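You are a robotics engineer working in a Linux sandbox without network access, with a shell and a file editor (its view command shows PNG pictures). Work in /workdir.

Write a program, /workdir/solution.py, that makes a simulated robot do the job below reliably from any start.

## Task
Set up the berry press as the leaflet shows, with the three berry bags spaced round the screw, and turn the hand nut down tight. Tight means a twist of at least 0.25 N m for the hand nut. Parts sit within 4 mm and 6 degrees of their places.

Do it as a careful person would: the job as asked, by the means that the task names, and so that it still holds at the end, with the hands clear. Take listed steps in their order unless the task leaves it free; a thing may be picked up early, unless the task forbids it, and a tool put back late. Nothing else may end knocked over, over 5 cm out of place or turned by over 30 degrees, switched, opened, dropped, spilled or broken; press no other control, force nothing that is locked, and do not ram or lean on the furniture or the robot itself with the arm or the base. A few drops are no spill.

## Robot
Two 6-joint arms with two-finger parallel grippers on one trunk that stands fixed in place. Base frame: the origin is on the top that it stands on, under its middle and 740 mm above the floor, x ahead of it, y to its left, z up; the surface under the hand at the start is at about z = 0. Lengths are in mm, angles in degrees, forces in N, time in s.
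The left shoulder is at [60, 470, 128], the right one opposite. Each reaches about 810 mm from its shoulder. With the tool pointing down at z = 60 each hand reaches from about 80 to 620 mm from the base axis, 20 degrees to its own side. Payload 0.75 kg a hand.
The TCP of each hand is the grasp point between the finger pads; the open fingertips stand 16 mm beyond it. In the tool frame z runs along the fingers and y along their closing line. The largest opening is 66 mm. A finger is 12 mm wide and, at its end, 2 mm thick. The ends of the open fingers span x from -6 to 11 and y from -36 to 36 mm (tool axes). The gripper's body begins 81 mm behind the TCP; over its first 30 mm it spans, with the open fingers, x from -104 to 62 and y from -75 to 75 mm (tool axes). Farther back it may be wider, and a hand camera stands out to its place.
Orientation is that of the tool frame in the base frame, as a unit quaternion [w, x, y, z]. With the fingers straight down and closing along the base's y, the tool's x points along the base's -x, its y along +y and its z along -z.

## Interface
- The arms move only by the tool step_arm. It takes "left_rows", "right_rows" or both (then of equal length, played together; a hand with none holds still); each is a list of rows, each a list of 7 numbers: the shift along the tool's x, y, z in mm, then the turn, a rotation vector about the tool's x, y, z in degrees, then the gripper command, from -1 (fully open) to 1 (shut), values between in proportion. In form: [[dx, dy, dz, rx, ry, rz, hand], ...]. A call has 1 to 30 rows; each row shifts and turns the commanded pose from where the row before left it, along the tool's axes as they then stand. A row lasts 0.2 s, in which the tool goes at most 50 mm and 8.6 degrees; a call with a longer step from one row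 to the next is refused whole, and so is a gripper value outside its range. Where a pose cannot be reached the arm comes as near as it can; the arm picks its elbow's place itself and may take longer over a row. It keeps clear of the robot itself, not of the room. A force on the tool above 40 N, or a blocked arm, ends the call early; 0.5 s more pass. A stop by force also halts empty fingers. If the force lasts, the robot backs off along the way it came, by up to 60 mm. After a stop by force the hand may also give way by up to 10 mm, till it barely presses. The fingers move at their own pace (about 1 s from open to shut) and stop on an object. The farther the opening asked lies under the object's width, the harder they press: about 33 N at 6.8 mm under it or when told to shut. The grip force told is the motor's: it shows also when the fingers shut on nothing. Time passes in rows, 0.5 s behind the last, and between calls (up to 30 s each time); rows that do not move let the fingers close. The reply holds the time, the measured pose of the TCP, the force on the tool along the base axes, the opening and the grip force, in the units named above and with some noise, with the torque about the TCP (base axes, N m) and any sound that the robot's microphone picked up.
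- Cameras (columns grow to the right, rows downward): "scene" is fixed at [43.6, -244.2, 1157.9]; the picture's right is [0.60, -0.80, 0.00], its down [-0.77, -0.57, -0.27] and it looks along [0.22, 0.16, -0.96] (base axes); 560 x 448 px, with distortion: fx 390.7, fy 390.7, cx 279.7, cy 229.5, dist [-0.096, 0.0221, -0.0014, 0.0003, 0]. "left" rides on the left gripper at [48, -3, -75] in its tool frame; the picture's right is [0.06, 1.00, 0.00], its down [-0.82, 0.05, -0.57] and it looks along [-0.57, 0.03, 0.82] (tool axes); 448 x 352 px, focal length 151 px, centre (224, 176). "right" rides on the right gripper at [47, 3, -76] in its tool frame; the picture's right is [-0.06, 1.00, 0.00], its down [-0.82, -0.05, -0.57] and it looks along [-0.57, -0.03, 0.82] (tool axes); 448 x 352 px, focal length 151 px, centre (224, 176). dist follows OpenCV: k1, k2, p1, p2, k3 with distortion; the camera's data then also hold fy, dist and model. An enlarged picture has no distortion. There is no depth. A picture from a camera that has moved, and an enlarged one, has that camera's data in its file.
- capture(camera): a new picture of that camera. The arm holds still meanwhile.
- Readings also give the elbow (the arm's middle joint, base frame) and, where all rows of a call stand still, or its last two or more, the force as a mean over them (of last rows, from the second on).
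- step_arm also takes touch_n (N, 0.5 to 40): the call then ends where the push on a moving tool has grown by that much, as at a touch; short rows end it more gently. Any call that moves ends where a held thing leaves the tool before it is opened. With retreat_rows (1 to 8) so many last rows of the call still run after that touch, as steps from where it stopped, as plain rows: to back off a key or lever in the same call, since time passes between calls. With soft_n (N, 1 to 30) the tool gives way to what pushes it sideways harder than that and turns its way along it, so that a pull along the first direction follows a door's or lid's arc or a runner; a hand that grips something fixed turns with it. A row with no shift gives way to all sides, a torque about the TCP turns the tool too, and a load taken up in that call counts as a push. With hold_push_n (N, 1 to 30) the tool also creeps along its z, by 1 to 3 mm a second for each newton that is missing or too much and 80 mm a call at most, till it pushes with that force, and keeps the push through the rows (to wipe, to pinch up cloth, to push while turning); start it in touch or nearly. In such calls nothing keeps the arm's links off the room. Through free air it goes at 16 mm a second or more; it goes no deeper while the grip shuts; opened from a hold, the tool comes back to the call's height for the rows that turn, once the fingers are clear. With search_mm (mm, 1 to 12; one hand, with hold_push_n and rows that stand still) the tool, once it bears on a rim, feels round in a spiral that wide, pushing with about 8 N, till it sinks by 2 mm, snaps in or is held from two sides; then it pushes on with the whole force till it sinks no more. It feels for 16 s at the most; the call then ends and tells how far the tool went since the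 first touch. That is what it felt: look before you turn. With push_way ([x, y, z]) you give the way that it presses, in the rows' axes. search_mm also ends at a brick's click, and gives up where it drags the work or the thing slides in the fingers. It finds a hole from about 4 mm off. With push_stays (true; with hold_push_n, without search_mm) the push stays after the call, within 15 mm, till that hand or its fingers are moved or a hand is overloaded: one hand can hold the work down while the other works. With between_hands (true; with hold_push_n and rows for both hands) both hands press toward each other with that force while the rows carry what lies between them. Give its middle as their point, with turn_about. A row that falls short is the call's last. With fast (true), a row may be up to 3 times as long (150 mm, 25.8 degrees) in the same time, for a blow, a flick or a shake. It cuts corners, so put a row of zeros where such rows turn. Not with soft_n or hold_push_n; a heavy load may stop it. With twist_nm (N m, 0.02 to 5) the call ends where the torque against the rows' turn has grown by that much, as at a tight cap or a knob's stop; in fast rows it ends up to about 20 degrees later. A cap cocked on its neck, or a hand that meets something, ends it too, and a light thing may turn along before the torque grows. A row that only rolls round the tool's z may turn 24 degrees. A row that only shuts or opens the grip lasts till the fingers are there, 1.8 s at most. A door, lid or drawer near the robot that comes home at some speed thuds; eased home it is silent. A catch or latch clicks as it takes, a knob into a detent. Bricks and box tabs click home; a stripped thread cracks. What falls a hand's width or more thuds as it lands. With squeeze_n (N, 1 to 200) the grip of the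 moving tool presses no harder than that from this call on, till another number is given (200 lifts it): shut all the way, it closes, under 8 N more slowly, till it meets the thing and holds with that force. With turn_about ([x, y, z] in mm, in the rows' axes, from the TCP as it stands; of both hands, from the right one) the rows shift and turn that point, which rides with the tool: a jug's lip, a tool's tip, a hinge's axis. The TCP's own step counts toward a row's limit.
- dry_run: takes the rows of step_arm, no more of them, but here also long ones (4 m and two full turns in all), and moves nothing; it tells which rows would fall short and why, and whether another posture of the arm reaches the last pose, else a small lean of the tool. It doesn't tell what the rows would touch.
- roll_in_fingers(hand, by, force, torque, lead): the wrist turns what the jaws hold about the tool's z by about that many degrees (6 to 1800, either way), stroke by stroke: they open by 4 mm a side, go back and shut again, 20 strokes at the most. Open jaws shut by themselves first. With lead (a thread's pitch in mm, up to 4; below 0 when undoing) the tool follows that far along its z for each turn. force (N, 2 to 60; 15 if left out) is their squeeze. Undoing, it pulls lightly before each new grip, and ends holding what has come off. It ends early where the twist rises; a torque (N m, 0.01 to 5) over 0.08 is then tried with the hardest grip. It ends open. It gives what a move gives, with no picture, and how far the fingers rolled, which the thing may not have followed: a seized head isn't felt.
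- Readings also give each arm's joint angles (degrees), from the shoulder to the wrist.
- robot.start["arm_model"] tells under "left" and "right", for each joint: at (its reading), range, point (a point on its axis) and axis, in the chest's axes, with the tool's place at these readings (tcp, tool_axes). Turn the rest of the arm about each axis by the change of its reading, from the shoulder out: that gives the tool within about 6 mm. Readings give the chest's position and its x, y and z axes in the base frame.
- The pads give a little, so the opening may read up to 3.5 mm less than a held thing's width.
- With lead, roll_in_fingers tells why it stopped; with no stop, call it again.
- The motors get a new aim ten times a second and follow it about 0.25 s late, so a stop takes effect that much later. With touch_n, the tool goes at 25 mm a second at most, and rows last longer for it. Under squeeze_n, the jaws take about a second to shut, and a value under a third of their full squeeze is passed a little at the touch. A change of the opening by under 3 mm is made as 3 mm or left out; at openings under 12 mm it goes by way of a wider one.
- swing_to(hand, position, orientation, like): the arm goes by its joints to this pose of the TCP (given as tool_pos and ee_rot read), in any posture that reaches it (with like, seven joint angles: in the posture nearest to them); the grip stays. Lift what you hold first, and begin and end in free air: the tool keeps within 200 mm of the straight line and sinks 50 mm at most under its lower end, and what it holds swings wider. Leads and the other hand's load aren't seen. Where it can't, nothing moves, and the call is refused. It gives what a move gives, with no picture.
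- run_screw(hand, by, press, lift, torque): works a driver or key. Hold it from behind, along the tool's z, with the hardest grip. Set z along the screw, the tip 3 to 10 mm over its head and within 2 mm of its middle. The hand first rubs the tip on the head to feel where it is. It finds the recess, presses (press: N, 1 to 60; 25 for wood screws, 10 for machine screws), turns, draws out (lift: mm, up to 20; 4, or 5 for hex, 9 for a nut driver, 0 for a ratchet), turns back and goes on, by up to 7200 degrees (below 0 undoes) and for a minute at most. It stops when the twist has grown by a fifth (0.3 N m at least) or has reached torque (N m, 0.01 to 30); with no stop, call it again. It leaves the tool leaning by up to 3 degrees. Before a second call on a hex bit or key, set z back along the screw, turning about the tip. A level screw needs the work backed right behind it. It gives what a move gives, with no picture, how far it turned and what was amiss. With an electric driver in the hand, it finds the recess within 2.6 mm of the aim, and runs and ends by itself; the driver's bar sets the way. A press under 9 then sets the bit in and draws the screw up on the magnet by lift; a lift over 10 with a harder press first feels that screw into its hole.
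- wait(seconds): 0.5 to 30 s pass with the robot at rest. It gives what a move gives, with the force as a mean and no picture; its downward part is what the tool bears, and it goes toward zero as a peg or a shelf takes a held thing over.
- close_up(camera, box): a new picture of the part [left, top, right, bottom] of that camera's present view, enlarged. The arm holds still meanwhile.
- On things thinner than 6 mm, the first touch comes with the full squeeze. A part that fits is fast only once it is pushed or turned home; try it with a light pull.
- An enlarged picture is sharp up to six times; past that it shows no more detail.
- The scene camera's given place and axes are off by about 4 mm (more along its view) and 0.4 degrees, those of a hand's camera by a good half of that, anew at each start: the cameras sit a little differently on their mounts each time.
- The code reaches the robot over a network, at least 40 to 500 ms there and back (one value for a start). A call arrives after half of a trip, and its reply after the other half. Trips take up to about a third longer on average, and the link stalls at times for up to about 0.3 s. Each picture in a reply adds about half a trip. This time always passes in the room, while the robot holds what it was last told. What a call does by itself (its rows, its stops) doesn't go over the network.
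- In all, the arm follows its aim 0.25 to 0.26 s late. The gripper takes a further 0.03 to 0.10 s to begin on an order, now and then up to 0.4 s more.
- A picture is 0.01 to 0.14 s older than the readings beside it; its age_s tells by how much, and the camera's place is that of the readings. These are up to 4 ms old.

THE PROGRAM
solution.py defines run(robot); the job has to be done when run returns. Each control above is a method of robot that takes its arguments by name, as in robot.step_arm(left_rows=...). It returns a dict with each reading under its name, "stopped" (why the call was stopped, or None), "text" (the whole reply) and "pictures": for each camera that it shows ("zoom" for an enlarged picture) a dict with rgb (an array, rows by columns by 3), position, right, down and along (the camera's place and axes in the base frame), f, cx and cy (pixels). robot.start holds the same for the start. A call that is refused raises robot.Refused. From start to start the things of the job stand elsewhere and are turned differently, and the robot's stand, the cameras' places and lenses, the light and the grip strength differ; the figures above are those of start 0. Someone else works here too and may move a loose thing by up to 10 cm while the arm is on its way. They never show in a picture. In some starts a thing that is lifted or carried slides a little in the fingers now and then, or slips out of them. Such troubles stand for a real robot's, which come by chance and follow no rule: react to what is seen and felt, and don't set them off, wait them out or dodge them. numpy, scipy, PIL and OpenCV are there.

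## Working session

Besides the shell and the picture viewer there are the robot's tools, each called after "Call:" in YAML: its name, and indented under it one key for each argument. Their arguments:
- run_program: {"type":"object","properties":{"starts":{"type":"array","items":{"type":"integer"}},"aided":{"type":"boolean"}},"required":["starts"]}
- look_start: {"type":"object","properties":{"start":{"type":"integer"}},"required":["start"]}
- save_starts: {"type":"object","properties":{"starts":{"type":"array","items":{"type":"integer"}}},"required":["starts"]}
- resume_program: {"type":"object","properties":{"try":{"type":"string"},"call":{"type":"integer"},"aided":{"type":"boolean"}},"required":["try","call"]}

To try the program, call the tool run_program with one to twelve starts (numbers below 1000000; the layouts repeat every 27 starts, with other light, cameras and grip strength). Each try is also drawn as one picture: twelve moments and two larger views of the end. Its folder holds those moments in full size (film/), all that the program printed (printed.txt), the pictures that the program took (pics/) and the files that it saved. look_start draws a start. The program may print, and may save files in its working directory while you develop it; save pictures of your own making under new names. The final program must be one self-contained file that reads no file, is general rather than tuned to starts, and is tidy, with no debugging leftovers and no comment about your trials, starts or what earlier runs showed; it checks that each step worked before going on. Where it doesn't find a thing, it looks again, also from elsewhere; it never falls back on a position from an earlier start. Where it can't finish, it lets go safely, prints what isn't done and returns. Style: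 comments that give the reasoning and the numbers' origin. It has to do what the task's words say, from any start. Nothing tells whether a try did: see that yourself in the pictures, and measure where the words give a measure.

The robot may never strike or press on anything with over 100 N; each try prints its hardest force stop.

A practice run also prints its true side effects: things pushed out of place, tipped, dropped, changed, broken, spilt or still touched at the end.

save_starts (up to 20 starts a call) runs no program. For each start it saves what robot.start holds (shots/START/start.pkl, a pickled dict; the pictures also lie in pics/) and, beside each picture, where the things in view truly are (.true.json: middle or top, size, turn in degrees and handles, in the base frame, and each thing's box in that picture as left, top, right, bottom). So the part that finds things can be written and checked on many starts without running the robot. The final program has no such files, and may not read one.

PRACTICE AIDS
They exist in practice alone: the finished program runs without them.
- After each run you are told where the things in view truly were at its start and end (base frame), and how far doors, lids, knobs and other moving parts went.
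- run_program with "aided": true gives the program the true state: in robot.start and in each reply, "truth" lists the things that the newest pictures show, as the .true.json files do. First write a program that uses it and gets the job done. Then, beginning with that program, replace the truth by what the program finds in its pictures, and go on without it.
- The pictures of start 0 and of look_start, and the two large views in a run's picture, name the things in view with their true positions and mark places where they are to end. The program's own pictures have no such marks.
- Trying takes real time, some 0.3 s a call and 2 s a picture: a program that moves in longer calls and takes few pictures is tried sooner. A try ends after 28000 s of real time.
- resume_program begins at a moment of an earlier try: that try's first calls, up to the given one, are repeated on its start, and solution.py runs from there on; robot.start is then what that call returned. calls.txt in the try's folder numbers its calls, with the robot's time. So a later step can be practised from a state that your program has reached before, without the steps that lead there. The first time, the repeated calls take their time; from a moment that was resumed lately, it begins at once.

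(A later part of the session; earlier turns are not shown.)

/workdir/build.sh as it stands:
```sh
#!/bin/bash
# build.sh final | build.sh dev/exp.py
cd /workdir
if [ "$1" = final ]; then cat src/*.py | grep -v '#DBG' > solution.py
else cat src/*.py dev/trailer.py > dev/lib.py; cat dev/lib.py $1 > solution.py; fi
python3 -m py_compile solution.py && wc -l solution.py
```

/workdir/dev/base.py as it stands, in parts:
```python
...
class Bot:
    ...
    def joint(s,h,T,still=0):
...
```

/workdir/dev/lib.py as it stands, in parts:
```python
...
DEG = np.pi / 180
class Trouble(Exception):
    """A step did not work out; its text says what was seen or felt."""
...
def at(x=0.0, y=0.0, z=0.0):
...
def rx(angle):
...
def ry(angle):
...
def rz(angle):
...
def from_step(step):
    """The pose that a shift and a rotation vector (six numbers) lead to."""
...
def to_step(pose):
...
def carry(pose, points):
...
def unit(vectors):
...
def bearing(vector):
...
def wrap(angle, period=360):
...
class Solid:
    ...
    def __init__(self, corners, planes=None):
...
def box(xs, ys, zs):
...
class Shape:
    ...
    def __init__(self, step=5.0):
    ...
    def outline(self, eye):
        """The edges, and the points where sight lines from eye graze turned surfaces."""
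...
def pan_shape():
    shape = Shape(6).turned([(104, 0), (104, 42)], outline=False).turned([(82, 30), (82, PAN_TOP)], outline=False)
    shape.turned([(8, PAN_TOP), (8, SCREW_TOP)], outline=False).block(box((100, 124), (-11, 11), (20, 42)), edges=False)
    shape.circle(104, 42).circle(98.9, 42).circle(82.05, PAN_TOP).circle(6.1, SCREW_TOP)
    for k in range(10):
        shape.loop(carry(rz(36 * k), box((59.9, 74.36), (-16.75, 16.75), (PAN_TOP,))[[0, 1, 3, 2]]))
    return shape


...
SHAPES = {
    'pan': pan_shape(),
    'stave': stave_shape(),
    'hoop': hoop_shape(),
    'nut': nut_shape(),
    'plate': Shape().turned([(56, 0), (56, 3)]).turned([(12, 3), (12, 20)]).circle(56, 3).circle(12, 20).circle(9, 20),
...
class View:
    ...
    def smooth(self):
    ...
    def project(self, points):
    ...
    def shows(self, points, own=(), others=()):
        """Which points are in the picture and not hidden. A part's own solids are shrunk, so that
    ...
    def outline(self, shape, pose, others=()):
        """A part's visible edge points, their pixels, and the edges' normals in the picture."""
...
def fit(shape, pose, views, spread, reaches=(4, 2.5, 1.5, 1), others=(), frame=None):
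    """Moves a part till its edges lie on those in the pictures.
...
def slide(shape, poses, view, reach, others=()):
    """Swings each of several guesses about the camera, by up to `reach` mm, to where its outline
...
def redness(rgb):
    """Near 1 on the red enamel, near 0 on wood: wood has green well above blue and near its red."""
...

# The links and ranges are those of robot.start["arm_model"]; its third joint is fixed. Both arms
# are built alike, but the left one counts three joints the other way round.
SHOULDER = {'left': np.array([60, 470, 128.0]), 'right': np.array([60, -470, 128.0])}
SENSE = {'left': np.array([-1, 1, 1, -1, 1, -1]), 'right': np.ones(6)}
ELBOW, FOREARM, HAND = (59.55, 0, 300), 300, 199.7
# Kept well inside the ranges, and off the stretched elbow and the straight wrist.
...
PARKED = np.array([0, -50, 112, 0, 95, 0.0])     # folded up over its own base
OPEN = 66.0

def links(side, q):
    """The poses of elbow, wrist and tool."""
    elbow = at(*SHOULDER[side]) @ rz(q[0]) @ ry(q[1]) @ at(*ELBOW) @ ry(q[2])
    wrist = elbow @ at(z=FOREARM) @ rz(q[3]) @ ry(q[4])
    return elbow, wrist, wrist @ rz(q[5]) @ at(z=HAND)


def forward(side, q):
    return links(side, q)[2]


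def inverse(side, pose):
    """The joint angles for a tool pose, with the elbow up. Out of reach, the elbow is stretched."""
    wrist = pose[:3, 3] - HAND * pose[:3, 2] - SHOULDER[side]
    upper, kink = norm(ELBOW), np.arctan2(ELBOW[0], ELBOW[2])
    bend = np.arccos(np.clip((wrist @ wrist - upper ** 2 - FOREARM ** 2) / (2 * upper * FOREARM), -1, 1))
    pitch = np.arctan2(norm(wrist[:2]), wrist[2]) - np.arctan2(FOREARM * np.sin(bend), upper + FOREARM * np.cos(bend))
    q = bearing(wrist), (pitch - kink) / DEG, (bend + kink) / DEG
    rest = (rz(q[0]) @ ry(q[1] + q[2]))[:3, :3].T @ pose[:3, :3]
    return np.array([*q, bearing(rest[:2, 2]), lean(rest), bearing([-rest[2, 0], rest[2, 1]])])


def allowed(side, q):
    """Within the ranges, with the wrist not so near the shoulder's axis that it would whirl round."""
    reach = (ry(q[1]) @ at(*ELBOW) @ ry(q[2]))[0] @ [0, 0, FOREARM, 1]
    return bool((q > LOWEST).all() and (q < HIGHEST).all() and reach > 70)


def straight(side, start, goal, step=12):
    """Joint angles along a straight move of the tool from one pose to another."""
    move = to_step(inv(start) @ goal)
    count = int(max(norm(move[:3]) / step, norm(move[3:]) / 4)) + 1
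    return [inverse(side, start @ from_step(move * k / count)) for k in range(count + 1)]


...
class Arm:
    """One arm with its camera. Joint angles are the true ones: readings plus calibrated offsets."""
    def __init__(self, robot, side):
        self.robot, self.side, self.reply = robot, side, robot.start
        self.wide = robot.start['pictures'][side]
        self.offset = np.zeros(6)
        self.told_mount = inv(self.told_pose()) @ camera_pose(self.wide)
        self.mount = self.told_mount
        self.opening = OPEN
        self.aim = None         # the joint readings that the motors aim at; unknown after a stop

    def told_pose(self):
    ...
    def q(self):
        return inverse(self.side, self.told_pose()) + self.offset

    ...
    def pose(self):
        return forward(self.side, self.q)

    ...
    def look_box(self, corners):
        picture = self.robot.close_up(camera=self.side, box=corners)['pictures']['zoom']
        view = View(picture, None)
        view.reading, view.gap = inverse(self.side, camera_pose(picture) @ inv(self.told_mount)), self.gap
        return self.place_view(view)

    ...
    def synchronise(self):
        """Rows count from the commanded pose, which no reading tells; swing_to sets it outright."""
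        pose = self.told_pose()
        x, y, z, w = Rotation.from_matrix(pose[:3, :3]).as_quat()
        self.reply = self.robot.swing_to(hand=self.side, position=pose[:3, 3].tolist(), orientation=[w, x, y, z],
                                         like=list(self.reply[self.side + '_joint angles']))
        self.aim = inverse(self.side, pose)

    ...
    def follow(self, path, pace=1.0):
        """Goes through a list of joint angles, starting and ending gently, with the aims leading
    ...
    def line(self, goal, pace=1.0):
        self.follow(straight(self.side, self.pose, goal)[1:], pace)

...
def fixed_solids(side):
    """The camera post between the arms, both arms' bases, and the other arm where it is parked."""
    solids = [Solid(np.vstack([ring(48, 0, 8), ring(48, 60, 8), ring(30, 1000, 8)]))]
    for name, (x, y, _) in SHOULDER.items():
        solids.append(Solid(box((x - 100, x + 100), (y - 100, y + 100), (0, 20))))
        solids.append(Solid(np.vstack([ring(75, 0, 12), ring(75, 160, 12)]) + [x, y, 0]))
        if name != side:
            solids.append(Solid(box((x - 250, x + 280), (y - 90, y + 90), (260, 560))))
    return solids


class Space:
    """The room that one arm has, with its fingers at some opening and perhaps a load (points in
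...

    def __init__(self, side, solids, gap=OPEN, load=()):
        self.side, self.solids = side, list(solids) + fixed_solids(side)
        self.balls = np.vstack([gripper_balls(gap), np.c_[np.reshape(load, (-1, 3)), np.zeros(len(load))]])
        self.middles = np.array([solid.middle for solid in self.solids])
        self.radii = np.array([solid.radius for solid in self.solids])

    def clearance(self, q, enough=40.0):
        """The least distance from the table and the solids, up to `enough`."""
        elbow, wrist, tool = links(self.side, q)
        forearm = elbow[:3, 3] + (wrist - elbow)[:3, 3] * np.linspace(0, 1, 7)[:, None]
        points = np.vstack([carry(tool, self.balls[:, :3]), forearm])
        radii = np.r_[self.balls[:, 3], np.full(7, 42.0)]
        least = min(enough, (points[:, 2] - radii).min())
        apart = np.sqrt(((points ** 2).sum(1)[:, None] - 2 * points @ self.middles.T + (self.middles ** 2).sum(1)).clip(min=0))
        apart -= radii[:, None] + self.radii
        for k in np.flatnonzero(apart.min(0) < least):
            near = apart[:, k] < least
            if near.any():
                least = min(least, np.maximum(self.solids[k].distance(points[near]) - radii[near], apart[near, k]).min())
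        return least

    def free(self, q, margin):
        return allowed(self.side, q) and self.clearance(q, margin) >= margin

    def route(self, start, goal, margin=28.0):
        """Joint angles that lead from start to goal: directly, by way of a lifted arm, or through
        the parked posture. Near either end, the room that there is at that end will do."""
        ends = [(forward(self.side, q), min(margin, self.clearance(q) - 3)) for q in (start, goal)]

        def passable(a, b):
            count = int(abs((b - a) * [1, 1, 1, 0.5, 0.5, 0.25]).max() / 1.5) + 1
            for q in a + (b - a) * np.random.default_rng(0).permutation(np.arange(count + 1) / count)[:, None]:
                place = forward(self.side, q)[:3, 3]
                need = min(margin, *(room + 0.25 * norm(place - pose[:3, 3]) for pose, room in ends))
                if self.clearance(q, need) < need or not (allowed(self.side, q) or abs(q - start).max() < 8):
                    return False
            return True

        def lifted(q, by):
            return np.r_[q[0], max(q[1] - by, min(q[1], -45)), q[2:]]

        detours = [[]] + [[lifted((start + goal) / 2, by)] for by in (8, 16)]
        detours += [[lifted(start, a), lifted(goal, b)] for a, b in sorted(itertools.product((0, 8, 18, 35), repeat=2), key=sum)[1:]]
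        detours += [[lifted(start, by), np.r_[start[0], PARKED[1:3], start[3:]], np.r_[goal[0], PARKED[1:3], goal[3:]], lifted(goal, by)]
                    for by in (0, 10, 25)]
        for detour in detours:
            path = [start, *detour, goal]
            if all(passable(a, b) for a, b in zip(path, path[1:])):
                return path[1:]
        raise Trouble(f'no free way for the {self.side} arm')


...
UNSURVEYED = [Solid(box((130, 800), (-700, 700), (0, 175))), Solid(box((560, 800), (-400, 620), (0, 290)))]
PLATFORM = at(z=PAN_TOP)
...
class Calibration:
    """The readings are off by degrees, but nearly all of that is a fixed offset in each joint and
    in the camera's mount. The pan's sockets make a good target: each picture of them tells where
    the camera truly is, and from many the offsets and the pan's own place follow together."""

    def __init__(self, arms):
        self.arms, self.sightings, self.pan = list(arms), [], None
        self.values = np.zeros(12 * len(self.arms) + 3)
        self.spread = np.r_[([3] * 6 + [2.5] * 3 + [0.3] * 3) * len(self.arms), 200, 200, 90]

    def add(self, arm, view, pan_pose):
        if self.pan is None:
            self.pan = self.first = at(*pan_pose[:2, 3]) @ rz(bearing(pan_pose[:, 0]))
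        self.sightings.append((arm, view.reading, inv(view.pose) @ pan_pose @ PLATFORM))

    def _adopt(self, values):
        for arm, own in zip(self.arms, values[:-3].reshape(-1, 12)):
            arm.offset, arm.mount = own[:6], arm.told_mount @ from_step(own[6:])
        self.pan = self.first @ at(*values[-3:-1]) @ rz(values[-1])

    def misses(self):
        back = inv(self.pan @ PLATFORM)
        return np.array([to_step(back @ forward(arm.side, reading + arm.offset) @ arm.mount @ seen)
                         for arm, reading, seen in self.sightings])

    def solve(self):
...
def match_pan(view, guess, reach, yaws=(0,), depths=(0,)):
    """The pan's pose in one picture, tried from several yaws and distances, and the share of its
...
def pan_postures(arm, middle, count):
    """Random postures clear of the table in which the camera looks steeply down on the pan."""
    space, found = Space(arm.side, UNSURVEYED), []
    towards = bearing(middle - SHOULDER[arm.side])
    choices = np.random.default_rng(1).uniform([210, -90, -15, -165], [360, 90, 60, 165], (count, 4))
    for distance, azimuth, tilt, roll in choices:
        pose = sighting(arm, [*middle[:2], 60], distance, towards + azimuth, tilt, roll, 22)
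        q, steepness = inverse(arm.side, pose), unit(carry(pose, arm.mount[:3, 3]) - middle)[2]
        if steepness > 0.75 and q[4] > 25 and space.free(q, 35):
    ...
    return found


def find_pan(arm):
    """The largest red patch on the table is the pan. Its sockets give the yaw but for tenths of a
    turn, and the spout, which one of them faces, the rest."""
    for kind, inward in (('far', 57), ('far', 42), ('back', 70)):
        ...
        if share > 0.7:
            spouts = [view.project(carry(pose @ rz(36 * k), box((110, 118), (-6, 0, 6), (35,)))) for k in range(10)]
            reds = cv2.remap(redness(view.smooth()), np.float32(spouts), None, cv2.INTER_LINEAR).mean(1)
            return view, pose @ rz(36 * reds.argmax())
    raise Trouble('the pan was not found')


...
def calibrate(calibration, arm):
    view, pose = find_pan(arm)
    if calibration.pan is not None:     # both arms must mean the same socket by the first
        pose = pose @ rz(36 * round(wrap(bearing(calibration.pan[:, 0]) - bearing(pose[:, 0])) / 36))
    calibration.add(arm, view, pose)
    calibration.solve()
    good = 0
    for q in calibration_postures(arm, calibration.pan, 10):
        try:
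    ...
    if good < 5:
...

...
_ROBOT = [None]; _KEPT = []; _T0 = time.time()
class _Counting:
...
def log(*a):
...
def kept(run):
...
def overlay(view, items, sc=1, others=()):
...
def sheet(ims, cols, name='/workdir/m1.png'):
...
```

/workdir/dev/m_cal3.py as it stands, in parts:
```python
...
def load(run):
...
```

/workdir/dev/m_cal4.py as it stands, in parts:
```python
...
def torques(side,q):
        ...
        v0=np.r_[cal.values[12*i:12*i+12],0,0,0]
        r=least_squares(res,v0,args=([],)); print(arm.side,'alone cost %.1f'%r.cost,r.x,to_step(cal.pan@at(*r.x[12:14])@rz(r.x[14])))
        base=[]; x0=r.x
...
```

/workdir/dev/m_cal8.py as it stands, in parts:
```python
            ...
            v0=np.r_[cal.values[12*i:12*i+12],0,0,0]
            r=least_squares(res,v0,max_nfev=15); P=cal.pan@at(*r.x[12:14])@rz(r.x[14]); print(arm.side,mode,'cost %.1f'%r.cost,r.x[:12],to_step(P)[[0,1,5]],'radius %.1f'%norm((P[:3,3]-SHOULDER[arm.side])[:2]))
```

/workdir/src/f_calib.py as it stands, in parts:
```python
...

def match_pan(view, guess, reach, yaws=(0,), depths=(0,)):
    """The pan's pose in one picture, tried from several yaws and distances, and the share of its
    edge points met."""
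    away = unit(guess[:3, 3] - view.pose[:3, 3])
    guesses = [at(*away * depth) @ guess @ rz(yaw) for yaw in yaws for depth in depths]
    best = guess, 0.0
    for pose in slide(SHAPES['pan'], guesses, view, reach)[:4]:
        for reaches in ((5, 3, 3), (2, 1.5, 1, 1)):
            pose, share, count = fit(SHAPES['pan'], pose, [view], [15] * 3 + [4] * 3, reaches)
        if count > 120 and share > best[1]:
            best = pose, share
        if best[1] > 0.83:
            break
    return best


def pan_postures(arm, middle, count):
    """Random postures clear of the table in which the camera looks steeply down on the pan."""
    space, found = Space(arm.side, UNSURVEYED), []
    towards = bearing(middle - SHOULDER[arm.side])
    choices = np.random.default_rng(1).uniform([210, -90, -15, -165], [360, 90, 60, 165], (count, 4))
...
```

```bash
cd /workdir/dev; cat ../runs/014_start0/log.txt | cut -c1-200; python3 -c "
from lib import *
K=kept('../runs/014_start0'); f=[k for k in K if k[0]=='first']; sheet([overlay(k[2],[(SHAPES['pan'],k[3][0])]) for k in f],3)"
```

```text
[8 14 10] first right [280 -40  30] 0.7726043 [ 64.48  25.01  47.8    2.81 112.83  33.7 ] share 0.66 [280.45 -51.83   0.41   2.44  -0.53  27.2 ]
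[12 20 15] first right [288 -40  30] 0.7906063 [ 63.62  26.14  45.94   2.83 113.55  33.73] share 0.61 [280.23 -52.44   1.06   1.42   1.54  26.78]
[16 27 21] first right [272 -44  30] 0.7374549 [ 62.25  31.05  41.06   8.53 104.79 133.98] share 0.50 [284.15 -59.14  -9.04  -1.73  -0.67  29.29]
```

View /workdir/m1.png

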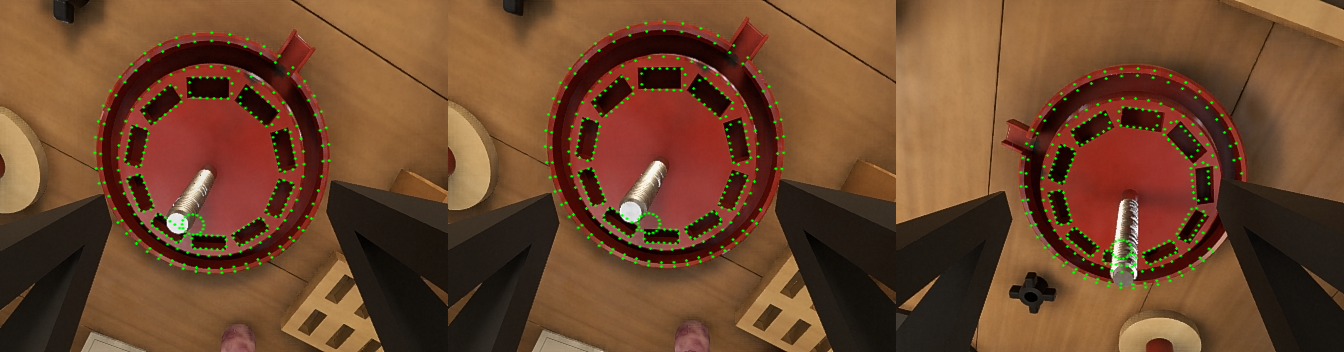

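```bash
cd /workdir; sed -i 's/shape.turned(\[(8, PAN_TOP), (8, SCREW_TOP)\], outline=False)/shape.turned([(7.6, PAN_TOP), (7.6, SCREW_TOP)])/' src/b_shapes.py; ./build.sh dev/x_cal.py; cd dev; cat > t1.py <<'E'
from lib import *
K=kept('../runs/014_start0'); f=[k for k in K if k[0]=='first']; ims=[]
for k in f:
    v=k[2]; t=time.time(); pose,share=match_pan(v,at(280,-40),65,range(0,36,6),(0,-14,14,-28,28)); print(to_step(pose),share,time.time()-t)
    for i in range(3):
        pose,share,n=fit(SHAPES['pan'],pose,[v],[15]*3+[4]*3,(5,3,2,1)); print('   ',to_step(pose),share)
    ims.append(overlay(v,[(SHAPES['pan'],pose)]))
K=kept('../runs/013_start0'); f=[k for k in K if k[0] in('first','cal')][11:]
for k in f:
    v=k[2]; pose=k[3][0]
    for i in range(3): pose,share,n=fit(SHAPES['pan'],pose,[v],[15]*3+[4]*3,(4,2,1,1))
    print(to_step(inv(k[3][0]@PLATFORM)@pose@PLATFORM),share)
    ims.append(overlay(v,[(SHAPES['pan'],pose)]))
sheet(ims[:6]+ims[-3:],3)
E
python3 t1.py
```

```text
856 solution.py
[281.   -54.47  -1.94  -1.25  -0.68  27.16] 0.4888268156424581 0.3118288516998291
    [280.88 -53.09   0.11   0.02  -0.8   26.73] 0.5642458100558659
    [280.63 -52.31   0.45   1.24  -0.65  26.88] 0.5994397759103641
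    [279.92 -51.16   0.58   4.27   0.2   27.8 ] 0.8072625698324022
[280.79 -53.22   0.16   0.58   0.51  27.01] 0.5698324022346368 0.30591416358947754
    [280.59 -52.     0.67   2.54   0.55  27.25] 0.6601671309192201
    [280.37 -50.97   0.72   5.04   0.44  28.1 ] 0.8487394957983193
    [280.45 -50.58   0.87   5.85   0.08  28.21] 0.907563025210084
[284.61 -58.97  -8.56  -2.22   0.17  28.32] 0.5454545454545454 0.29698967933654785
    [284.6  -58.95  -8.51  -2.17   0.16  28.35] 0.5395894428152492
    [284.56 -58.72  -8.23  -1.85   0.14  28.36] 0.5425219941348973
    [284.53 -58.36  -7.81  -1.33   0.1   28.32] 0.5663716814159292
[-0.12 -0.24  0.19  0.84 -0.35  0.21] 0.8960674157303371
[ 0.02 -0.    0.01  0.    0.01 -0.  ] 0.9124293785310734
[ 0.    0.    0.01 -0.   -0.    0.  ] 0.8522727272727273
[ 0.   -0.02  0.02  0.04 -0.03 -0.02] 0.9067796610169492
[-0.01 -0.   -0.    0.01 -0.02 -0.  ] 0.8840579710144928
[ 0. -0. -0.  0.  0. -0.] 0.8706896551724138
[ 0.02 -0.01  0.01  0.03  0.03 -0.01] 0.8764367816091954
[-0.01  0.    0.   -0.   -0.02  0.  ] 0.892128279883382
[ 0.02  0.01 -0.   -0.02  0.04  0.01] 0.9152542372881356
[ 0.01  0.07  0.01 -0.17  0.04 -0.02] 0.8997214484679665
[ 0.01  0.01  0.01 -0.02  0.01  0.01] 0.8962536023054755
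```

View /workdir/m1.png

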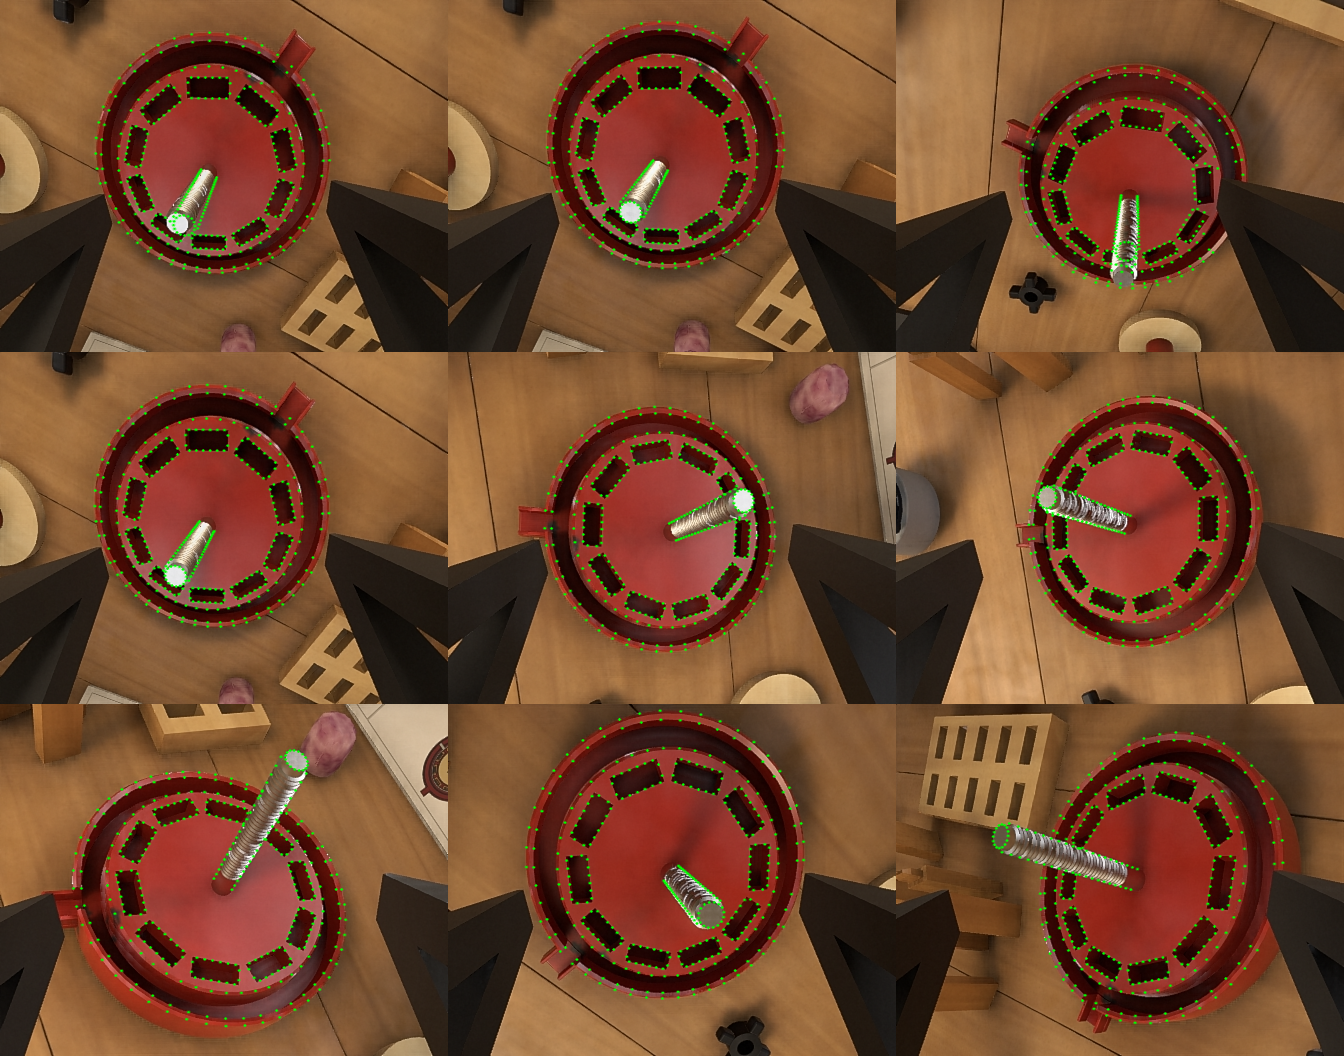

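```bash
cd /workdir; python3 - <<'E'
import re
s=open('src/f_calib.py').read()
a=s.index('def match_pan'); b=s.index('def pan_postures')
s=s[:a]+'''def match_pan(view, guess, reach, yaws=(0,), depths=(0,)):
    """The pan's pose in one picture and the share of its edge points met. It is tried from several
    yaws and distances and, as the sockets alone tell little about a tilt, from several tilts."""
    away = unit(guess[:3, 3] - view.pose[:3, 3])
    guesses = [at(*away * depth) @ guess @ rz(yaw) for yaw in yaws for depth in depths]
    best = guess, 0.0
    for _ in range(3):
        for pose in slide(SHAPES['pan'], guesses, view, reach)[:3]:
            for reaches in ((5, 3, 3), (2, 1.5, 1, 1)):
                pose, share, count = fit(SHAPES['pan'], pose, [view], [15] * 3 + [4] * 3, reaches)
            if count > 120 and share > best[1]:
                best = pose, share
            if best[1] > 0.85:
                return best
        tilts = itertools.product(np.arange(-7.5, 8, 2.5), repeat=2)
        guesses, reach = [best[0] @ PLATFORM @ rx(a) @ ry(b) @ inv(PLATFORM) for a, b in tilts], 12
    return best


'''+s[b:]
open('src/f_calib.py','w').write(s)
E
./build.sh dev/x_cal.py; cd dev; python3 t1.py | head -12
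```

```text
859 solution.py
[279.77 -50.48   0.85   5.84   0.15  28.15] 0.9070422535211268 0.46663880348205566
    [279.77 -50.48   0.85   5.85   0.15  28.15] 0.9042253521126761
    [279.77 -50.48   0.85   5.84   0.15  28.15] 0.9042253521126761
    [279.77 -50.48   0.85   5.85   0.15  28.15] 0.9042253521126761
[280.45 -50.58   0.87   5.84   0.08  28.21] 0.9131652661064426 0.5063533782958984
    [280.45 -50.58   0.87   5.84   0.08  28.21] 0.9103641456582633
    [280.45 -50.58   0.87   5.84   0.08  28.21] 0.9103641456582633
    [280.45 -50.58   0.87   5.84   0.08  28.21] 0.9103641456582633
[283.66 -52.22   0.18   5.78  -0.15  27.87] 0.8984615384615384 0.5184445381164551
    [283.67 -52.21   0.18   5.78  -0.16  27.87] 0.8984615384615384
    [283.67 -52.21   0.18   5.78  -0.16  27.87] 0.8984615384615384
    [283.67 -52.22   0.18   5.78  -0.16  27.87] 0.8984615384615384
```

Call:
run_program:
  starts: [0]

```text
start 0: the program ran to its end; ended at 219 s after 169 calls; force stops 0; side effects: none; picture: runs/015_start0/film.png
truly, at the start (base frame, mm): press pan middle [287.0, -86.0, 85.0], turned -99.0 degrees; drain plate middle [570.0, -397.0, 10.0], turned -9.0 degrees; berry bag middle [474.0, 40.0, 25.0], turned -90.0 degrees; berry bag middle [470.0, 147.0, 25.0], turned -45.0 degrees; stave middle [147.0, 97.0, 54.0], turned -104.0 degrees; stave middle [227.0, 231.0, 54.0], turned -57.0 degrees; stave middle [282.0, 250.0, 54.0], turned 133.0 degrees; stave middle [485.0, 225.0, 54.0], turned 1.0 degrees; stave middle [107.0, 233.0, 54.0], turned -170.0 degrees; stave middle [231.0, 82.0, 54.0], turned -79.0 degrees; stave middle [297.0, 379.0, 54.0], turned -156.0 degrees; stave middle [252.0, 128.0, 54.0], turned 26.0 degrees;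 stave middle [68.0, 298.0, 54.0], turned 167.0 degrees; stave middle [204.0, 128.0, 54.0], turned 111.0 degrees; hoop middle [258.0, -500.0, 8.0], turned -147.0 degrees; ram middle [407.0, -296.0, 28.0], turned -94.0 degrees
truly, at the end (base frame, mm): press pan middle [287.0, -86.0, 85.0], turned -99.0 degrees; drain plate middle [570.0, -397.0, 10.0], turned -9.0 degrees; berry bag middle [474.0, 40.0, 25.0], turned -90.0 degrees; berry bag middle [470.0, 147.0, 25.0], turned -45.0 degrees; berry bag middle [478.0, 327.0, 25.0], turned 120.0 degrees; stave middle [147.0, 97.0, 54.0], turned -104.0 degrees; stave middle [227.0, 231.0, 54.0], turned -57.0 degrees; stave middle [282.0, 250.0, 54.0], turned 133.0 degrees; stave middle [485.0, 225.0, 54.0], turned 1.0 degrees; stave middle [107.0, 233.0, 54.0], turned -170.0 degrees; stave middle [231.0, 82.0, 54.0], turned -79.0 degrees; stave middle [297.0, 379.0, 54.0], turned -156.0 degrees; stave middle [252.0, 128.0, 54.0], turned 26.0 degrees; stave middle [68.0, 298.0, 54.0], turned 167.0 degrees; stave middle [204.0, 128.0, 54.0], turned 111.0 degrees; hoop middle [258.0, -500.0, 8.0], turned -147.0 degrees
```

```bash
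cd /workdir/dev; cat > m_cal9.py <<'E'
from m_cal3 import *
from m_cal4 import torques
K=kept('../runs/015_start0')
class R: start=pickle.load(open('../shots/0/start.pkl','rb'))
arm=Arm(R,'right')
S=[(v.reading,inv(v.pose)@e[0]@PLATFORM,torques('right',v.reading)) for t,c,v,e in K if t in('first','cal') or t=='more' and e[1]>0.8]
print(len(S)); P0=K[-1][3][0]
names=[f'{k//6}{"xyzABC"[k%6]}' for k in range(36)]+[f'{n}{j+1}' for n in('tau','sgn','sin','cos','sin2_','cos2_') for j in range(6)]+['depth']
def mis(v,extra):
    X=np.zeros(len(names)); X[list(extra)]=v[15:]; x=X[36:]
    back=inv(P0@at(*v[12:14])@rz(v[14])@PLATFORM); out=[]; M=arm.told_mount@from_step(v[6:12])
    d=[from_step(X[6*k:6*k+6]) for k in range(6)]
    for r,s,t in S:
        s=s.copy(); s[2,3]*=1+x[36]/100
        q=r+v[:6]+x[:6]*t+x[6:12]*np.tanh(t/0.03)+x[12:18]*np.sin(r*DEG)+x[18:24]*np.cos(r*DEG)+x[24:30]*np.sin(2*r*DEG)+x[30:36]*np.cos(2*r*DEG)
        out.append(to_step(back@at(60,-470,128)@d[0]@rz(q[0])@d[1]@ry(q[1])@at(*ELBOW)@d[2]@ry(q[2])@at(z=FOREARM)@d[3]@rz(q[3])@d[4]@ry(q[4])@d[5]@rz(q[5])@at(z=HAND)@M@s))
    return np.array(out)
sp=np.r_[[3]*6,[2.5]*3,[.3]*3]
def res(v,extra): return np.r_[(mis(v,extra)/[0.4,0.4,0.7,0.2,0.2,0.15]).ravel(),v[:12]/sp,v[12:15]/50,v[0]*10,v[15:]/5]
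def rep(tag,v,extra):
    P=P0@at(*v[12:14])@rz(v[14]); print(tag,'cost %.1f'%(res(v,extra)**2/2).sum(),v[:12],v[15:],'radius %.1f'%norm((P[:3,3]-SHOULDER['right'])[:2]),np.sqrt((mis(v,extra)**2).mean(0)))
v=least_squares(res,np.zeros(15),args=([],),max_nfev=10).x; rep('plain',v,[])
allx=list(range(len(names))); V=np.r_[v,np.zeros(len(names))]; r0=res(V,allx)
J=np.array([(res(V+np.eye(len(V))[k]*0.01,allx)-r0)/0.01 for k in range(len(V))]).T
base=[]
for it in range(7):
    out=[]
    for k in allx:
        if k in base: continue
        c=list(range(15))+[15+b for b in base+[k]]; x=np.linalg.lstsq(J[:,c],-r0,rcond=None)[0]; out.append((((r0+J[:,c]@x)**2).sum()/2,k,x))
    out.sort(key=lambda o:o[0]); print([(names[k],round(c)) for c,k,x in out[:5]]); base.append(out[0][1]); rep(str([names[b] for b in base]),np.r_[v,np.zeros(len(base))]+out[0][2],base)
E
python3 m_cal9.py 2>&1 | cut -c1-300
```

```text
81
plain cost 454237.4 [-0.    0.52  0.06 -3.26  3.74 -0.46 -0.62 -1.7  -0.57 -0.39 -0.33 -0.23] [] radius 442.3 [ 0.56  0.42  0.74  0.54  0.38 15.88]
[('5A', 446861), ('cos6', 446994), ('sin2_6', 447732), ('cos2_6', 451963), ('sin6', 452084)]
['5A'] cost 447075.7 [ 0.    0.66 -0.04  3.44  3.75  0.11 -0.21 -1.54 -0.9  -0.43 -0.46 -0.33] [6.72] radius 442.8 [ 2.38  2.14  1.27  0.7   0.65 15.7 ]
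[('sin2_6', 439937), ('cos6', 441375), ('cos2_6', 444285), ('sin6', 444655), ('2C', 446036)]
['5A', 'sin2_6'] cost 440316.0 [ 0.    0.43  0.34  3.65  3.55  0.5   0.01 -1.37 -1.3  -0.43 -0.49 -0.35] [ 6.91 -2.65] radius 442.0 [ 2.88  2.76  1.41  0.81  0.8  15.54]
[('cos6', 435373), ('sin6', 437603), ('cos2_6', 438791), ('2C', 438937), ('sin1', 439352)]
['5A', 'sin2_6', 'cos6'] cost 435602.5 [ 0.    0.39  0.53  2.79  3.41  0.39  0.28 -1.31 -1.86 -0.44 -0.51 -0.37] [ 6.17 -2.47 -2.34] radius 442.0 [ 2.76  2.7   1.28  0.86  1.1  15.45]
[('sin6', 433644), ('tau6', 433849), ('sgn6', 433864), ('2C', 434504), ('cos2_6', 434533)]
['5A', 'sin2_6', 'cos6', 'sin6'] cost 433922.7 [ 0.    0.23  0.72  2.88  3.37  0.46  0.46 -1.51 -1.66 -0.46 -0.54 -0.39] [ 6.24 -2.51 -2.19 -1.31] radius 442.2 [ 2.82  2.7   1.29  0.95  1.12 15.42]
[('sgn6', 429250), ('tau6', 429763), ('cos2_6', 432576), ('2C', 432756), ('2A', 433290)]
['5A', 'sin2_6', 'cos6', 'sin6', 'sgn6'] cost 429541.6 [ 0.   -0.05  0.64  2.96  3.68  0.3   0.6  -1.61  0.49 -0.29 -0.57 -0.41] [ 6.28 -2.44 -2.79 -2.42  3.84] radius 440.9 [ 2.9   2.98  1.39  0.95  0.98 15.33]
[('cos2_6', 427429), ('2C', 428256), ('sin1', 428960), ('2A', 428990), ('sin2_5', 428995)]
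['5A', 'sin2_6', 'cos6', 'sin6', 'sgn6', 'cos2_6'] cost 427799.9 [ 0.   -0.02  0.66  3.05  3.64  0.32  0.64 -1.51  0.33 -0.29 -0.54 -0.4 ] [ 6.42 -2.15 -2.72 -2.64  4.2  -1.38] radius 441.0 [ 3.08  3.24  1.53  0.97  0.92 15.29]
[('2C', 426401), ('sin1', 427020), ('sin2_5', 427072), ('3B', 427086), ('3x', 427087)]
['5A', 'sin2_6', 'cos6', 'sin6', 'sgn6', 'cos2_6', '2C'] cost 426830.6 [ 0.    0.02  0.59  3.31  3.69 -0.31  0.58 -1.54  0.39 -0.29 -0.61 -0.45] [ 6.63 -2.18 -2.69 -2.67  4.26 -1.39 -2.18] radius 441.4 [ 2.97  3.14  1.72  0.96  1.19 15.27]
```

```bash
cd /workdir/dev; sed -i "s/^S=\[(v.reading,inv(v.pose)@e\[0\]@PLATFORM/P0=K[-1][3][0]; S=[(v.reading,inv(v.pose)@e[0]@rz(36*round(wrap(bearing(P0[:,0])-bearing(e[0][:,0]))\/36))@PLATFORM/" m_cal9.py; python3 m_cal9.py 2>&1 | cut -c1-300
```

```text
81
plain cost 222.5 [ 0.    0.61 -0.08 -3.47  3.83  0.89 -0.44  0.26 -0.06 -0.01 -0.11 -0.06] [] radius 442.5 [0.52 0.43 0.61 0.15 0.19 0.09]
[('0A', 146), ('2y', 168), ('3y', 168), ('1y', 168), ('2C', 173)]
['0A'] cost 145.7 [ 0.   -0.01 -0.04 -3.32  3.89  1.26 -0.33  0.09  0.03 -0.02 -0.05 -0.02] [-0.65] radius 441.9 [0.49 0.32 0.51 0.1  0.1  0.09]
[('5A', 113), ('2C', 128), ('2A', 131), ('sin3', 132), ('cos2_3', 135)]
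['0A', '5A'] cost 112.6 [ 0.   -0.01 -0.04 -3.78  3.89  1.22 -0.37  0.09  0.05 -0.02 -0.04 -0.01] [-0.64 -0.45] radius 441.9 [0.41 0.3  0.5  0.09 0.1  0.06]
[('2C', 98), ('sin3', 100), ('cos2_3', 103), ('sin2_3', 105), ('4A', 106)]
['0A', '5A', '2C'] cost 98.3 [ 0.    0.1  -0.05 -3.77  3.88  1.08 -0.39  0.11  0.04 -0.02 -0.06 -0.02] [-0.53 -0.43 -0.28] radius 442.0 [0.32 0.29 0.49 0.1  0.11 0.06]
[('sin3', 86), ('sin2_3', 88), ('cos2_3', 89), ('0B', 90), ('0z', 92)]
['0A', '5A', '2C', 'sin3'] cost 86.2 [ 0.    0.03  0.35 -3.77  3.82  1.09 -0.38  0.21 -0.16 -0.01 -0.07 -0.03] [-0.52 -0.42 -0.27 -0.3 ] radius 441.7 [0.29 0.26 0.42 0.11 0.11 0.06]
[('cos2_3', 76), ('0B', 78), ('0z', 78), ('1z', 78), ('sin2_3', 79)]
['0A', '5A', '2C', 'sin3', 'cos2_3'] cost 76.5 [ 0.    0.02  1.76 -3.77  3.81  1.09 -0.37  0.22 -0.16 -0.   -0.06 -0.03] [-0.52 -0.43 -0.27 -2.31 -0.64] radius 441.7 [0.28 0.19 0.39 0.11 0.11 0.06]
[('0B', 68), ('0z', 69), ('1z', 69), ('cos2_4', 70), ('cos4', 70)]
['0A', '5A', '2C', 'sin3', 'cos2_3', '0B'] cost 68.3 [ 0.   -0.2   1.75 -3.81  3.84  0.96 -0.42  0.12 -0.11 -0.02 -0.08 -0.04] [-0.64 -0.42 -0.35 -2.3  -0.63  0.19] radius 441.5 [0.27 0.19 0.31 0.12 0.1  0.06]
[('2y', 64), ('3y', 64), ('1y', 64), ('0z', 64), ('1z', 64)]
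['0A', '5A', '2C', 'sin3', 'cos2_3', '0B', '2y'] cost 63.7 [ 0.   -0.16  1.74 -3.85  3.84  0.92 -0.41  0.12 -0.12 -0.02 -0.09 -0.04] [-0.59 -0.39 -0.33 -2.3  -0.64  0.24  0.79] radius 441.6 [0.26 0.19 0.28 0.11 0.1  0.06]
```

```bash
cd /workdir/dev; cat > t2.py <<'E'
from lib import *
import sys
for run in sys.argv[1:]:
    K=kept('../runs/'+run); pan,_,T=K[-1][3]; V=[(e[0],v) for t,c,v,e in K if t=='survey']; print(run,to_step(pan)[[0,1,5]])
    for t in T:
        kind={'drain plate':'plate','ram':'ram','hoop':'hoop','stave':'stave','press pan':'pan'}.get(t['name'])
        if not kind or t['tilt']>5: continue
        P=at(*t['centre'][:2])@rz(t['yaw'])
        if kind=='pan': P=P@rz(-90)@at(-10)
        out=''
        for side in('left','right'):
            vs=[v for s,v in V if s==side and len(v.outline(SHAPES[kind],P)[0])>25]
            if not vs: out+=' '*40; continue
            best=(0,)
            for dx in(-8,0,8):
              for dy in(-8,0,8):
                p,share,n=fit(SHAPES[kind],at(dx,dy)@P,vs[:3],[10,10,.01,.01,.01,3],(4,2,1.5))
                if share>best[0]: best=(share,p)
            out+='  %s %d share %.2f d=%s'%(side,len(vs),best[0],(best[1]-P)[:2,3])
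        print(kind,P[:2,3],out)
E
python3 t2.py 013_start0 013_start8
```

```text
013_start0 [288.63 -91.28 -81.61]
pan [296.88 -87.56]   left 8 share 0.64 d=[-7.6  -5.78]  right 11 share 0.96 d=[-8.41 -3.7 ]
plate [ 570. -397.]   left 1 share 0.78 d=[-10.3  -10.38]  right 6 share 0.36 d=[-0.75 -8.31]
stave [147.  97.]   left 4 share 0.74 d=[-6.6  -1.27]  right 3 share 0.79 d=[-5.65  0.33]
stave [227. 231.]   left 8 share 0.49 d=[-7.82 -6.01]  right 3 share 0.56 d=[-0.84  9.98]
stave [282. 250.]   left 10 share 0.50 d=[-7.64 -8.06]  right 3 share 0.57 d=[-2.46  0.3 ]
stave [485. 225.]   left 8 share 0.42 d=[-7.17  0.31]  right 2 share 0.71 d=[-1.07 -2.12]
stave [107. 233.]   left 5 share 0.61 d=[-0.87 -1.  ]  right 1 share 0.81 d=[-3.78  5.81]
stave [231.  82.]   left 7 share 0.44 d=[-6.99 -8.38]  right 4 share 0.70 d=[-6.88 -5.76]
stave [297. 379.]   left 6 share 0.38 d=[-8.22 -6.46]  right 1 share 0.68 d=[-0.81  1.42]
stave [252. 128.]   left 7 share 0.60 d=[-6.54  0.5 ]  right 3 share 0.55 d=[-6.54 -1.29]
stave [ 68. 298.]   left 5 share 0.57 d=[-0.65 -1.2 ]  right 1 share 0.82 d=[-2.74  6.7 ]
stave [204. 128.]   left 6 share 0.47 d=[ 0.18 -0.37]  right 3 share 0.62 d=[-6.66 -7.02]
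hoop [ 258. -500.]   left 1 share 0.56 d=[-10.11   2.14]  right 8 share 0.58 d=[-9.27 -0.21]
ram [ 407. -296.]   left 3 share 0.70 d=[-10.37  -7.61]  right 12 share 0.42 d=[ 8.01 -6.93]
013_start8 [292.03  46.75 179.02]
pan [293.    45.83]   left 12 share 0.82 d=[-1.4  -0.22]  right 10 share 0.73 d=[-0.75  2.07]
plate [ 427. -336.]   left 1 share 0.56 d=[ 3.45 -0.46]  right 6 share 0.38 d=[-0.43  1.57]
stave [427. 274.]   left 9 share 0.70 d=[-0.78  0.88]  right 1 share 0.69 d=[-0.17 -0.29]
stave [313. 492.]   left 4 share 0.48 d=[ 0.35 -8.32]  right 1 share 0.69 d=[-1.99 -9.74]
stave [456. 139.]   left 8 share 0.70 d=[-2.18 -0.04]  right 2 share 0.68 d=[-0.93 -0.35]
stave [179. 458.]   left 3 share 0.62 d=[-1.69  0.24]  right 1 share 0.67 d=[0.29 0.09]
stave [246. 397.]   left 5 share 0.64 d=[-0.94  0.22]  right 1 share 0.71 d=[-0.07 -2.91]
stave [208. 194.]   left 9 share 0.72 d=[-1.74  0.92]  right 3 share 0.80 d=[-0.15  2.25]
stave [ 46. 301.]   left 4 share 0.70 d=[-0.99  0.76]  right 1 share 0.77 d=[0.43 2.01]
stave [422. 331.]   left 7 share 0.68 d=[-1.36  0.91]  right 1 share 0.64 d=[-0.99  2.34]
stave [230. 532.]   left 2 share 0.57 d=[-2.43  0.21]  right 1 share 0.69 d=[-0.02 -0.3 ]
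hoop [ 133. -267.]   left 4 share 0.56 d=[-1.4  -0.83]  right 8 share 0.74 d=[-0.89  1.25]
```

```bash
cd /workdir; python3 - <<'E'
s=open('src/d_arm.py').read()
s=s.replace('''# The links and ranges are those of robot.start["arm_model"]; its third joint is fixed. Both arms
# are built alike, but the left one counts three joints the other way round.
SHOULDER = {'left': np.array([60, 470, 128.0]), 'right': np.array([60, -470, 128.0])}
SENSE = {'left': np.array([-1, 1, 1, -1, 1, -1]), 'right': np.ones(6)}
''','''# The links and ranges are those of robot.start["arm_model"], without its fixed third joint.
SHOULDER = {'left': at(60, 470, 128), 'right': at(60, -470, 128)}
''')
s=s.replace('def links(side, q)','def links(shoulder, q)').replace('at(*SHOULDER[side]) @ rz(q[0])','shoulder @ rz(q[0])')
s=s.replace('def forward(side, q):\n    return links(side, q)[2]','def forward(shoulder, q):\n    return links(shoulder, q)[2]')
s=s.replace('def inverse(side, pose)','def inverse(shoulder, pose)').replace('    wrist = pose[:3, 3] - HAND * pose[:3, 2] - SHOULDER[side]\n','    pose = inv(shoulder) @ pose\n    wrist = pose[:3, 3] - HAND * pose[:3, 2]\n')
s=s.replace('def allowed(side, q)','def allowed(q)').replace('def straight(side, start','def straight(shoulder, start').replace('[inverse(side, start @','[inverse(shoulder, start @')
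s=s.replace('        self.offset = np.zeros(6)\n','        self.shoulder, self.offset = SHOULDER[side], np.zeros(6)\n')
s=s.replace('inverse(self.side, self.told_pose())','inverse(SHOULDER[self.side], self.told_pose())').replace('inverse(self.side, camera_pose','inverse(SHOULDER[self.side], camera_pose').replace('self.aim = inverse(self.side, pose)','self.aim = inverse(SHOULDER[self.side], pose)')
s=s.replace('forward(self.side,','forward(self.shoulder,').replace('straight(self.side,','straight(self.shoulder,')
open('src/d_arm.py','w').write(s)
s=open('src/e_world.py').read()
s=s.replace('for name, (x, y, _) in SHOULDER.items():\n','for name, shoulder in SHOULDER.items():\n        x, y = shoulder[:2, 3]\n')
s=s.replace('def __init__(self, side, solids, gap=OPEN, load=()):\n        self.side, self.solids = side, list(solids) + fixed_solids(side)','def __init__(self, arm, solids, gap=OPEN, load=()):\n        self.shoulder, self.solids = arm.shoulder, list(solids) + fixed_solids(arm.side)')
s=s.replace('links(self.side,','links(self.shoulder,').replace('forward(self.side,','forward(self.shoulder,').replace('allowed(self.side, q)','allowed(q)').replace("f'no free way for the {self.side} arm'","'no free way for the arm'")
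open('src/e_world.py','w').write(s)
s=open('src/f_calib.py').read()
s=s.replace('Space(arm.side,','Space(arm,').replace('SHOULDER[arm.side])','arm.shoulder[:3, 3])').replace('inverse(arm.side,','inverse(arm.shoulder,').replace('forward(arm.side,','forward(arm.shoulder,')
s=s.replace('''        self.values = np.zeros(12 * len(self.arms) + 3)
        self.spread = np.r_[([3] * 6 + [2.5] * 3 + [0.3] * 3) * len(self.arms), 200, 200, 90]''','''        joints, mount, shoulder = [0.5, 1, 1, 3, 3, 3], [2.5] * 3 + [0.3] * 3, [4, 4, 1.5, 0.4, 0.4]
        self.spread = np.r_[(joints + mount + shoulder) * len(self.arms), 200, 200, 90]
        self.values = np.zeros(len(self.spread))''')
s=s.replace('''values[:-3].reshape(-1, 12)):
            arm.offset, arm.mount = own[:6], arm.told_mount @ from_step(own[6:])''','''values[:-3].reshape(len(self.arms), -1)):
            arm.offset, arm.mount = own[:6], arm.told_mount @ from_step(own[6:12])
            arm.shoulder = SHOULDER[arm.side] @ from_step(np.r_[own[12:], 0])''')
s=s.replace("a fixed offset in each joint and\n    in the camera's mount.","a fixed offset in each joint, in the\n    camera's mount and in the arm's base.")
s=s.replace('''    """The largest red patch on the table is the pan. Its sockets give the yaw but for tenths of a
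    turn, and the spout, which one of them faces, the rest."""''','''    """The largest red patch on the table is the pan. Its sockets give the yaw but for tenths of a turn."""''')
a=s.index("            spouts = [view.project"); b=s.index("    raise Trouble('the pan was not found')")
s=s[:a]+"            return view, pose\n"+s[b:]
s=s.replace('''        self.arms, self.sightings, self.pan = list(arms), [], None
''','''        self.arms, self.sightings, self.pan = list(arms), [], None
        self.red_spouts = np.zeros((2, 10))
''')
s=s.replace('''        self.sightings.append((arm, view.reading, inv(view.pose) @ pan_pose @ PLATFORM))
''','''        pan_pose = pan_pose @ rz(36 * round(wrap(bearing(self.pan[:, 0]) - bearing(pan_pose[:, 0])) / 36))
        self.sightings.append((arm, view.reading, inv(view.pose) @ pan_pose @ PLATFORM))
        red = redness(view.smooth())
        for k in range(10):
            points = carry(pan_pose @ rz(36 * k), box((110, 118), (-6, 0, 6), (35,)))
            u, v = view.project(points[view.shows(points)]).round().astype(int).T
            self.red_spouts[:, k] += red[v, u].sum(), len(u)
        self.solve()

    def spout(self):
        """The pan's pose with x along the spout: the one place beside the rim that is red from all sides."""
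        return self.pan @ rz(36 * np.argmax(self.red_spouts[0] / (self.red_spouts[1] + 6)))
''')
a=s.index("    view, pose = find_pan(arm)"); b=s.index("    good = 0\n")
s=s[:a]+"    calibration.add(arm, *find_pan(arm))\n"+s[b:]
s=s.replace("            calibration.add(arm, view, pose)\n            calibration.solve()\n","            calibration.add(arm, view, pose)\n")
open('src/f_calib.py','w').write(s)
s=open('dev/trailer.py').read()
s+='''class _P(pickle.Pickler):
    def persistent_id(s, o): return 'robot' if isinstance(o, _Counting) else None
class _U(pickle.Unpickler):
    def persistent_load(s, i): return _ROBOT[0]
    def find_class(s, m, n): return globals()[n] if n in globals() and (m in ('<run_path>', 'lib', '__main__')) else super().find_class(m, n)
def checkpoint(name, state):
    r = _ROBOT[0]
    if r is None: return
    with open('ck_%s.pkl' % name, 'wb') as f: _P(f).dump((r.calls, r.t, r.truth, state))
    log('CHECKPOINT', name, r.calls)
def restore(path, robot=None):
    if robot is not None: _ROBOT[0] = _Counting(robot)
    with open(path, 'rb') as f: calls, t, truth, state = _U(f).load()
    if robot is not None: _ROBOT[0].calls, _ROBOT[0].t, _ROBOT[0].truth = calls, t, truth
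    return state
'''
open('dev/trailer.py','w').write(s)
E
cat > dev/x_cal.py <<'E'

def run(robot):
    robot = _ROBOT[0] = _Counting(robot)
    arms = [Arm(robot, s) for s in ('left', 'right')]
    for arm in arms:
        arm.synchronise(); arm.follow([PARKED])
    cal = Calibration(arms)
    for arm in arms:
        calibrate(cal, arm)
        arm.follow(Space(arm, UNSURVEYED).route(arm.q, PARKED))
    log('rms', np.sqrt((cal.misses() ** 2).mean(0)), cal.values, to_step(cal.spout()), cal.red_spouts)
    checkpoint('cal', (arms, cal.spout(), robot.start.get('truth')))
E
./build.sh dev/x_cal.py; cd dev; cat > t_cal.py <<'E'
from lib import *
import sys
for run in sys.argv[1:]:
    s=int(run.split('start')[1])
    class R: start=pickle.load(open(f'../shots/{s}/start.pkl','rb'))
    arms=[Arm(R,h) for h in ('left','right')]; K=kept('../runs/'+run); cal=Calibration(arms); n=-1; t0=time.time()
    for t,c,v,e in K:
        if t=='first': n+=1
        if t in('first','cal'): cal.add(arms[n],v,match_pan(v,e[0],5)[0])
    print(cal.values[:17],'\n',cal.values[17:],to_step(cal.spout()),np.sqrt((cal.misses()**2).mean(0)),time.time()-t0,cal.red_spouts[0]/cal.red_spouts[1])
E
python3 t_cal.py 013_start0 013_start8
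```

```text
876 solution.py
[-0.82  0.09 -0.13  0.08  0.06  0.31  1.8   3.27 -0.82 -0.08  0.24  0.15 -1.39 -0.56 -0.69 -0.26  0.11] 
 [ 0.47 -0.    0.01 -3.31  3.89  1.34  0.04  0.5  -0.61  0.02 -0.09 -0.05  1.39  0.56 -1.37 -0.6  -0.13 -9.53 -3.04 -1.08] [288.59 -90.75   0.     0.     0.   170.31] [0.36 0.51 0.43 0.09 0.12 0.1 ] 6.274650812149048 [0.05 0.05 0.06 0.01 0.74 0.03 0.03 0.03 0.02 0.01]
[ 0.31  0.02  0.19 -0.8   0.65 -0.97  2.09  0.96 -2.98  0.07 -0.23 -0.2  -0.25  2.26  0.27 -0.14  0.06] 
 [-0.38 -0.31  0.66  1.79 -0.64 -4.24 -0.01  4.14 -0.14 -0.12  0.03 -0.03  0.25 -2.26 -0.23  0.34 -0.01 -5.49  6.53  1.11] [290.23  47.23   0.     0.     0.   179.13] [0.13 0.18 0.3  0.08 0.12 0.03] 6.363009214401245 [0.03 0.07 0.05 0.05 0.04 0.79 0.03 0.11 0.09 0.06]
```

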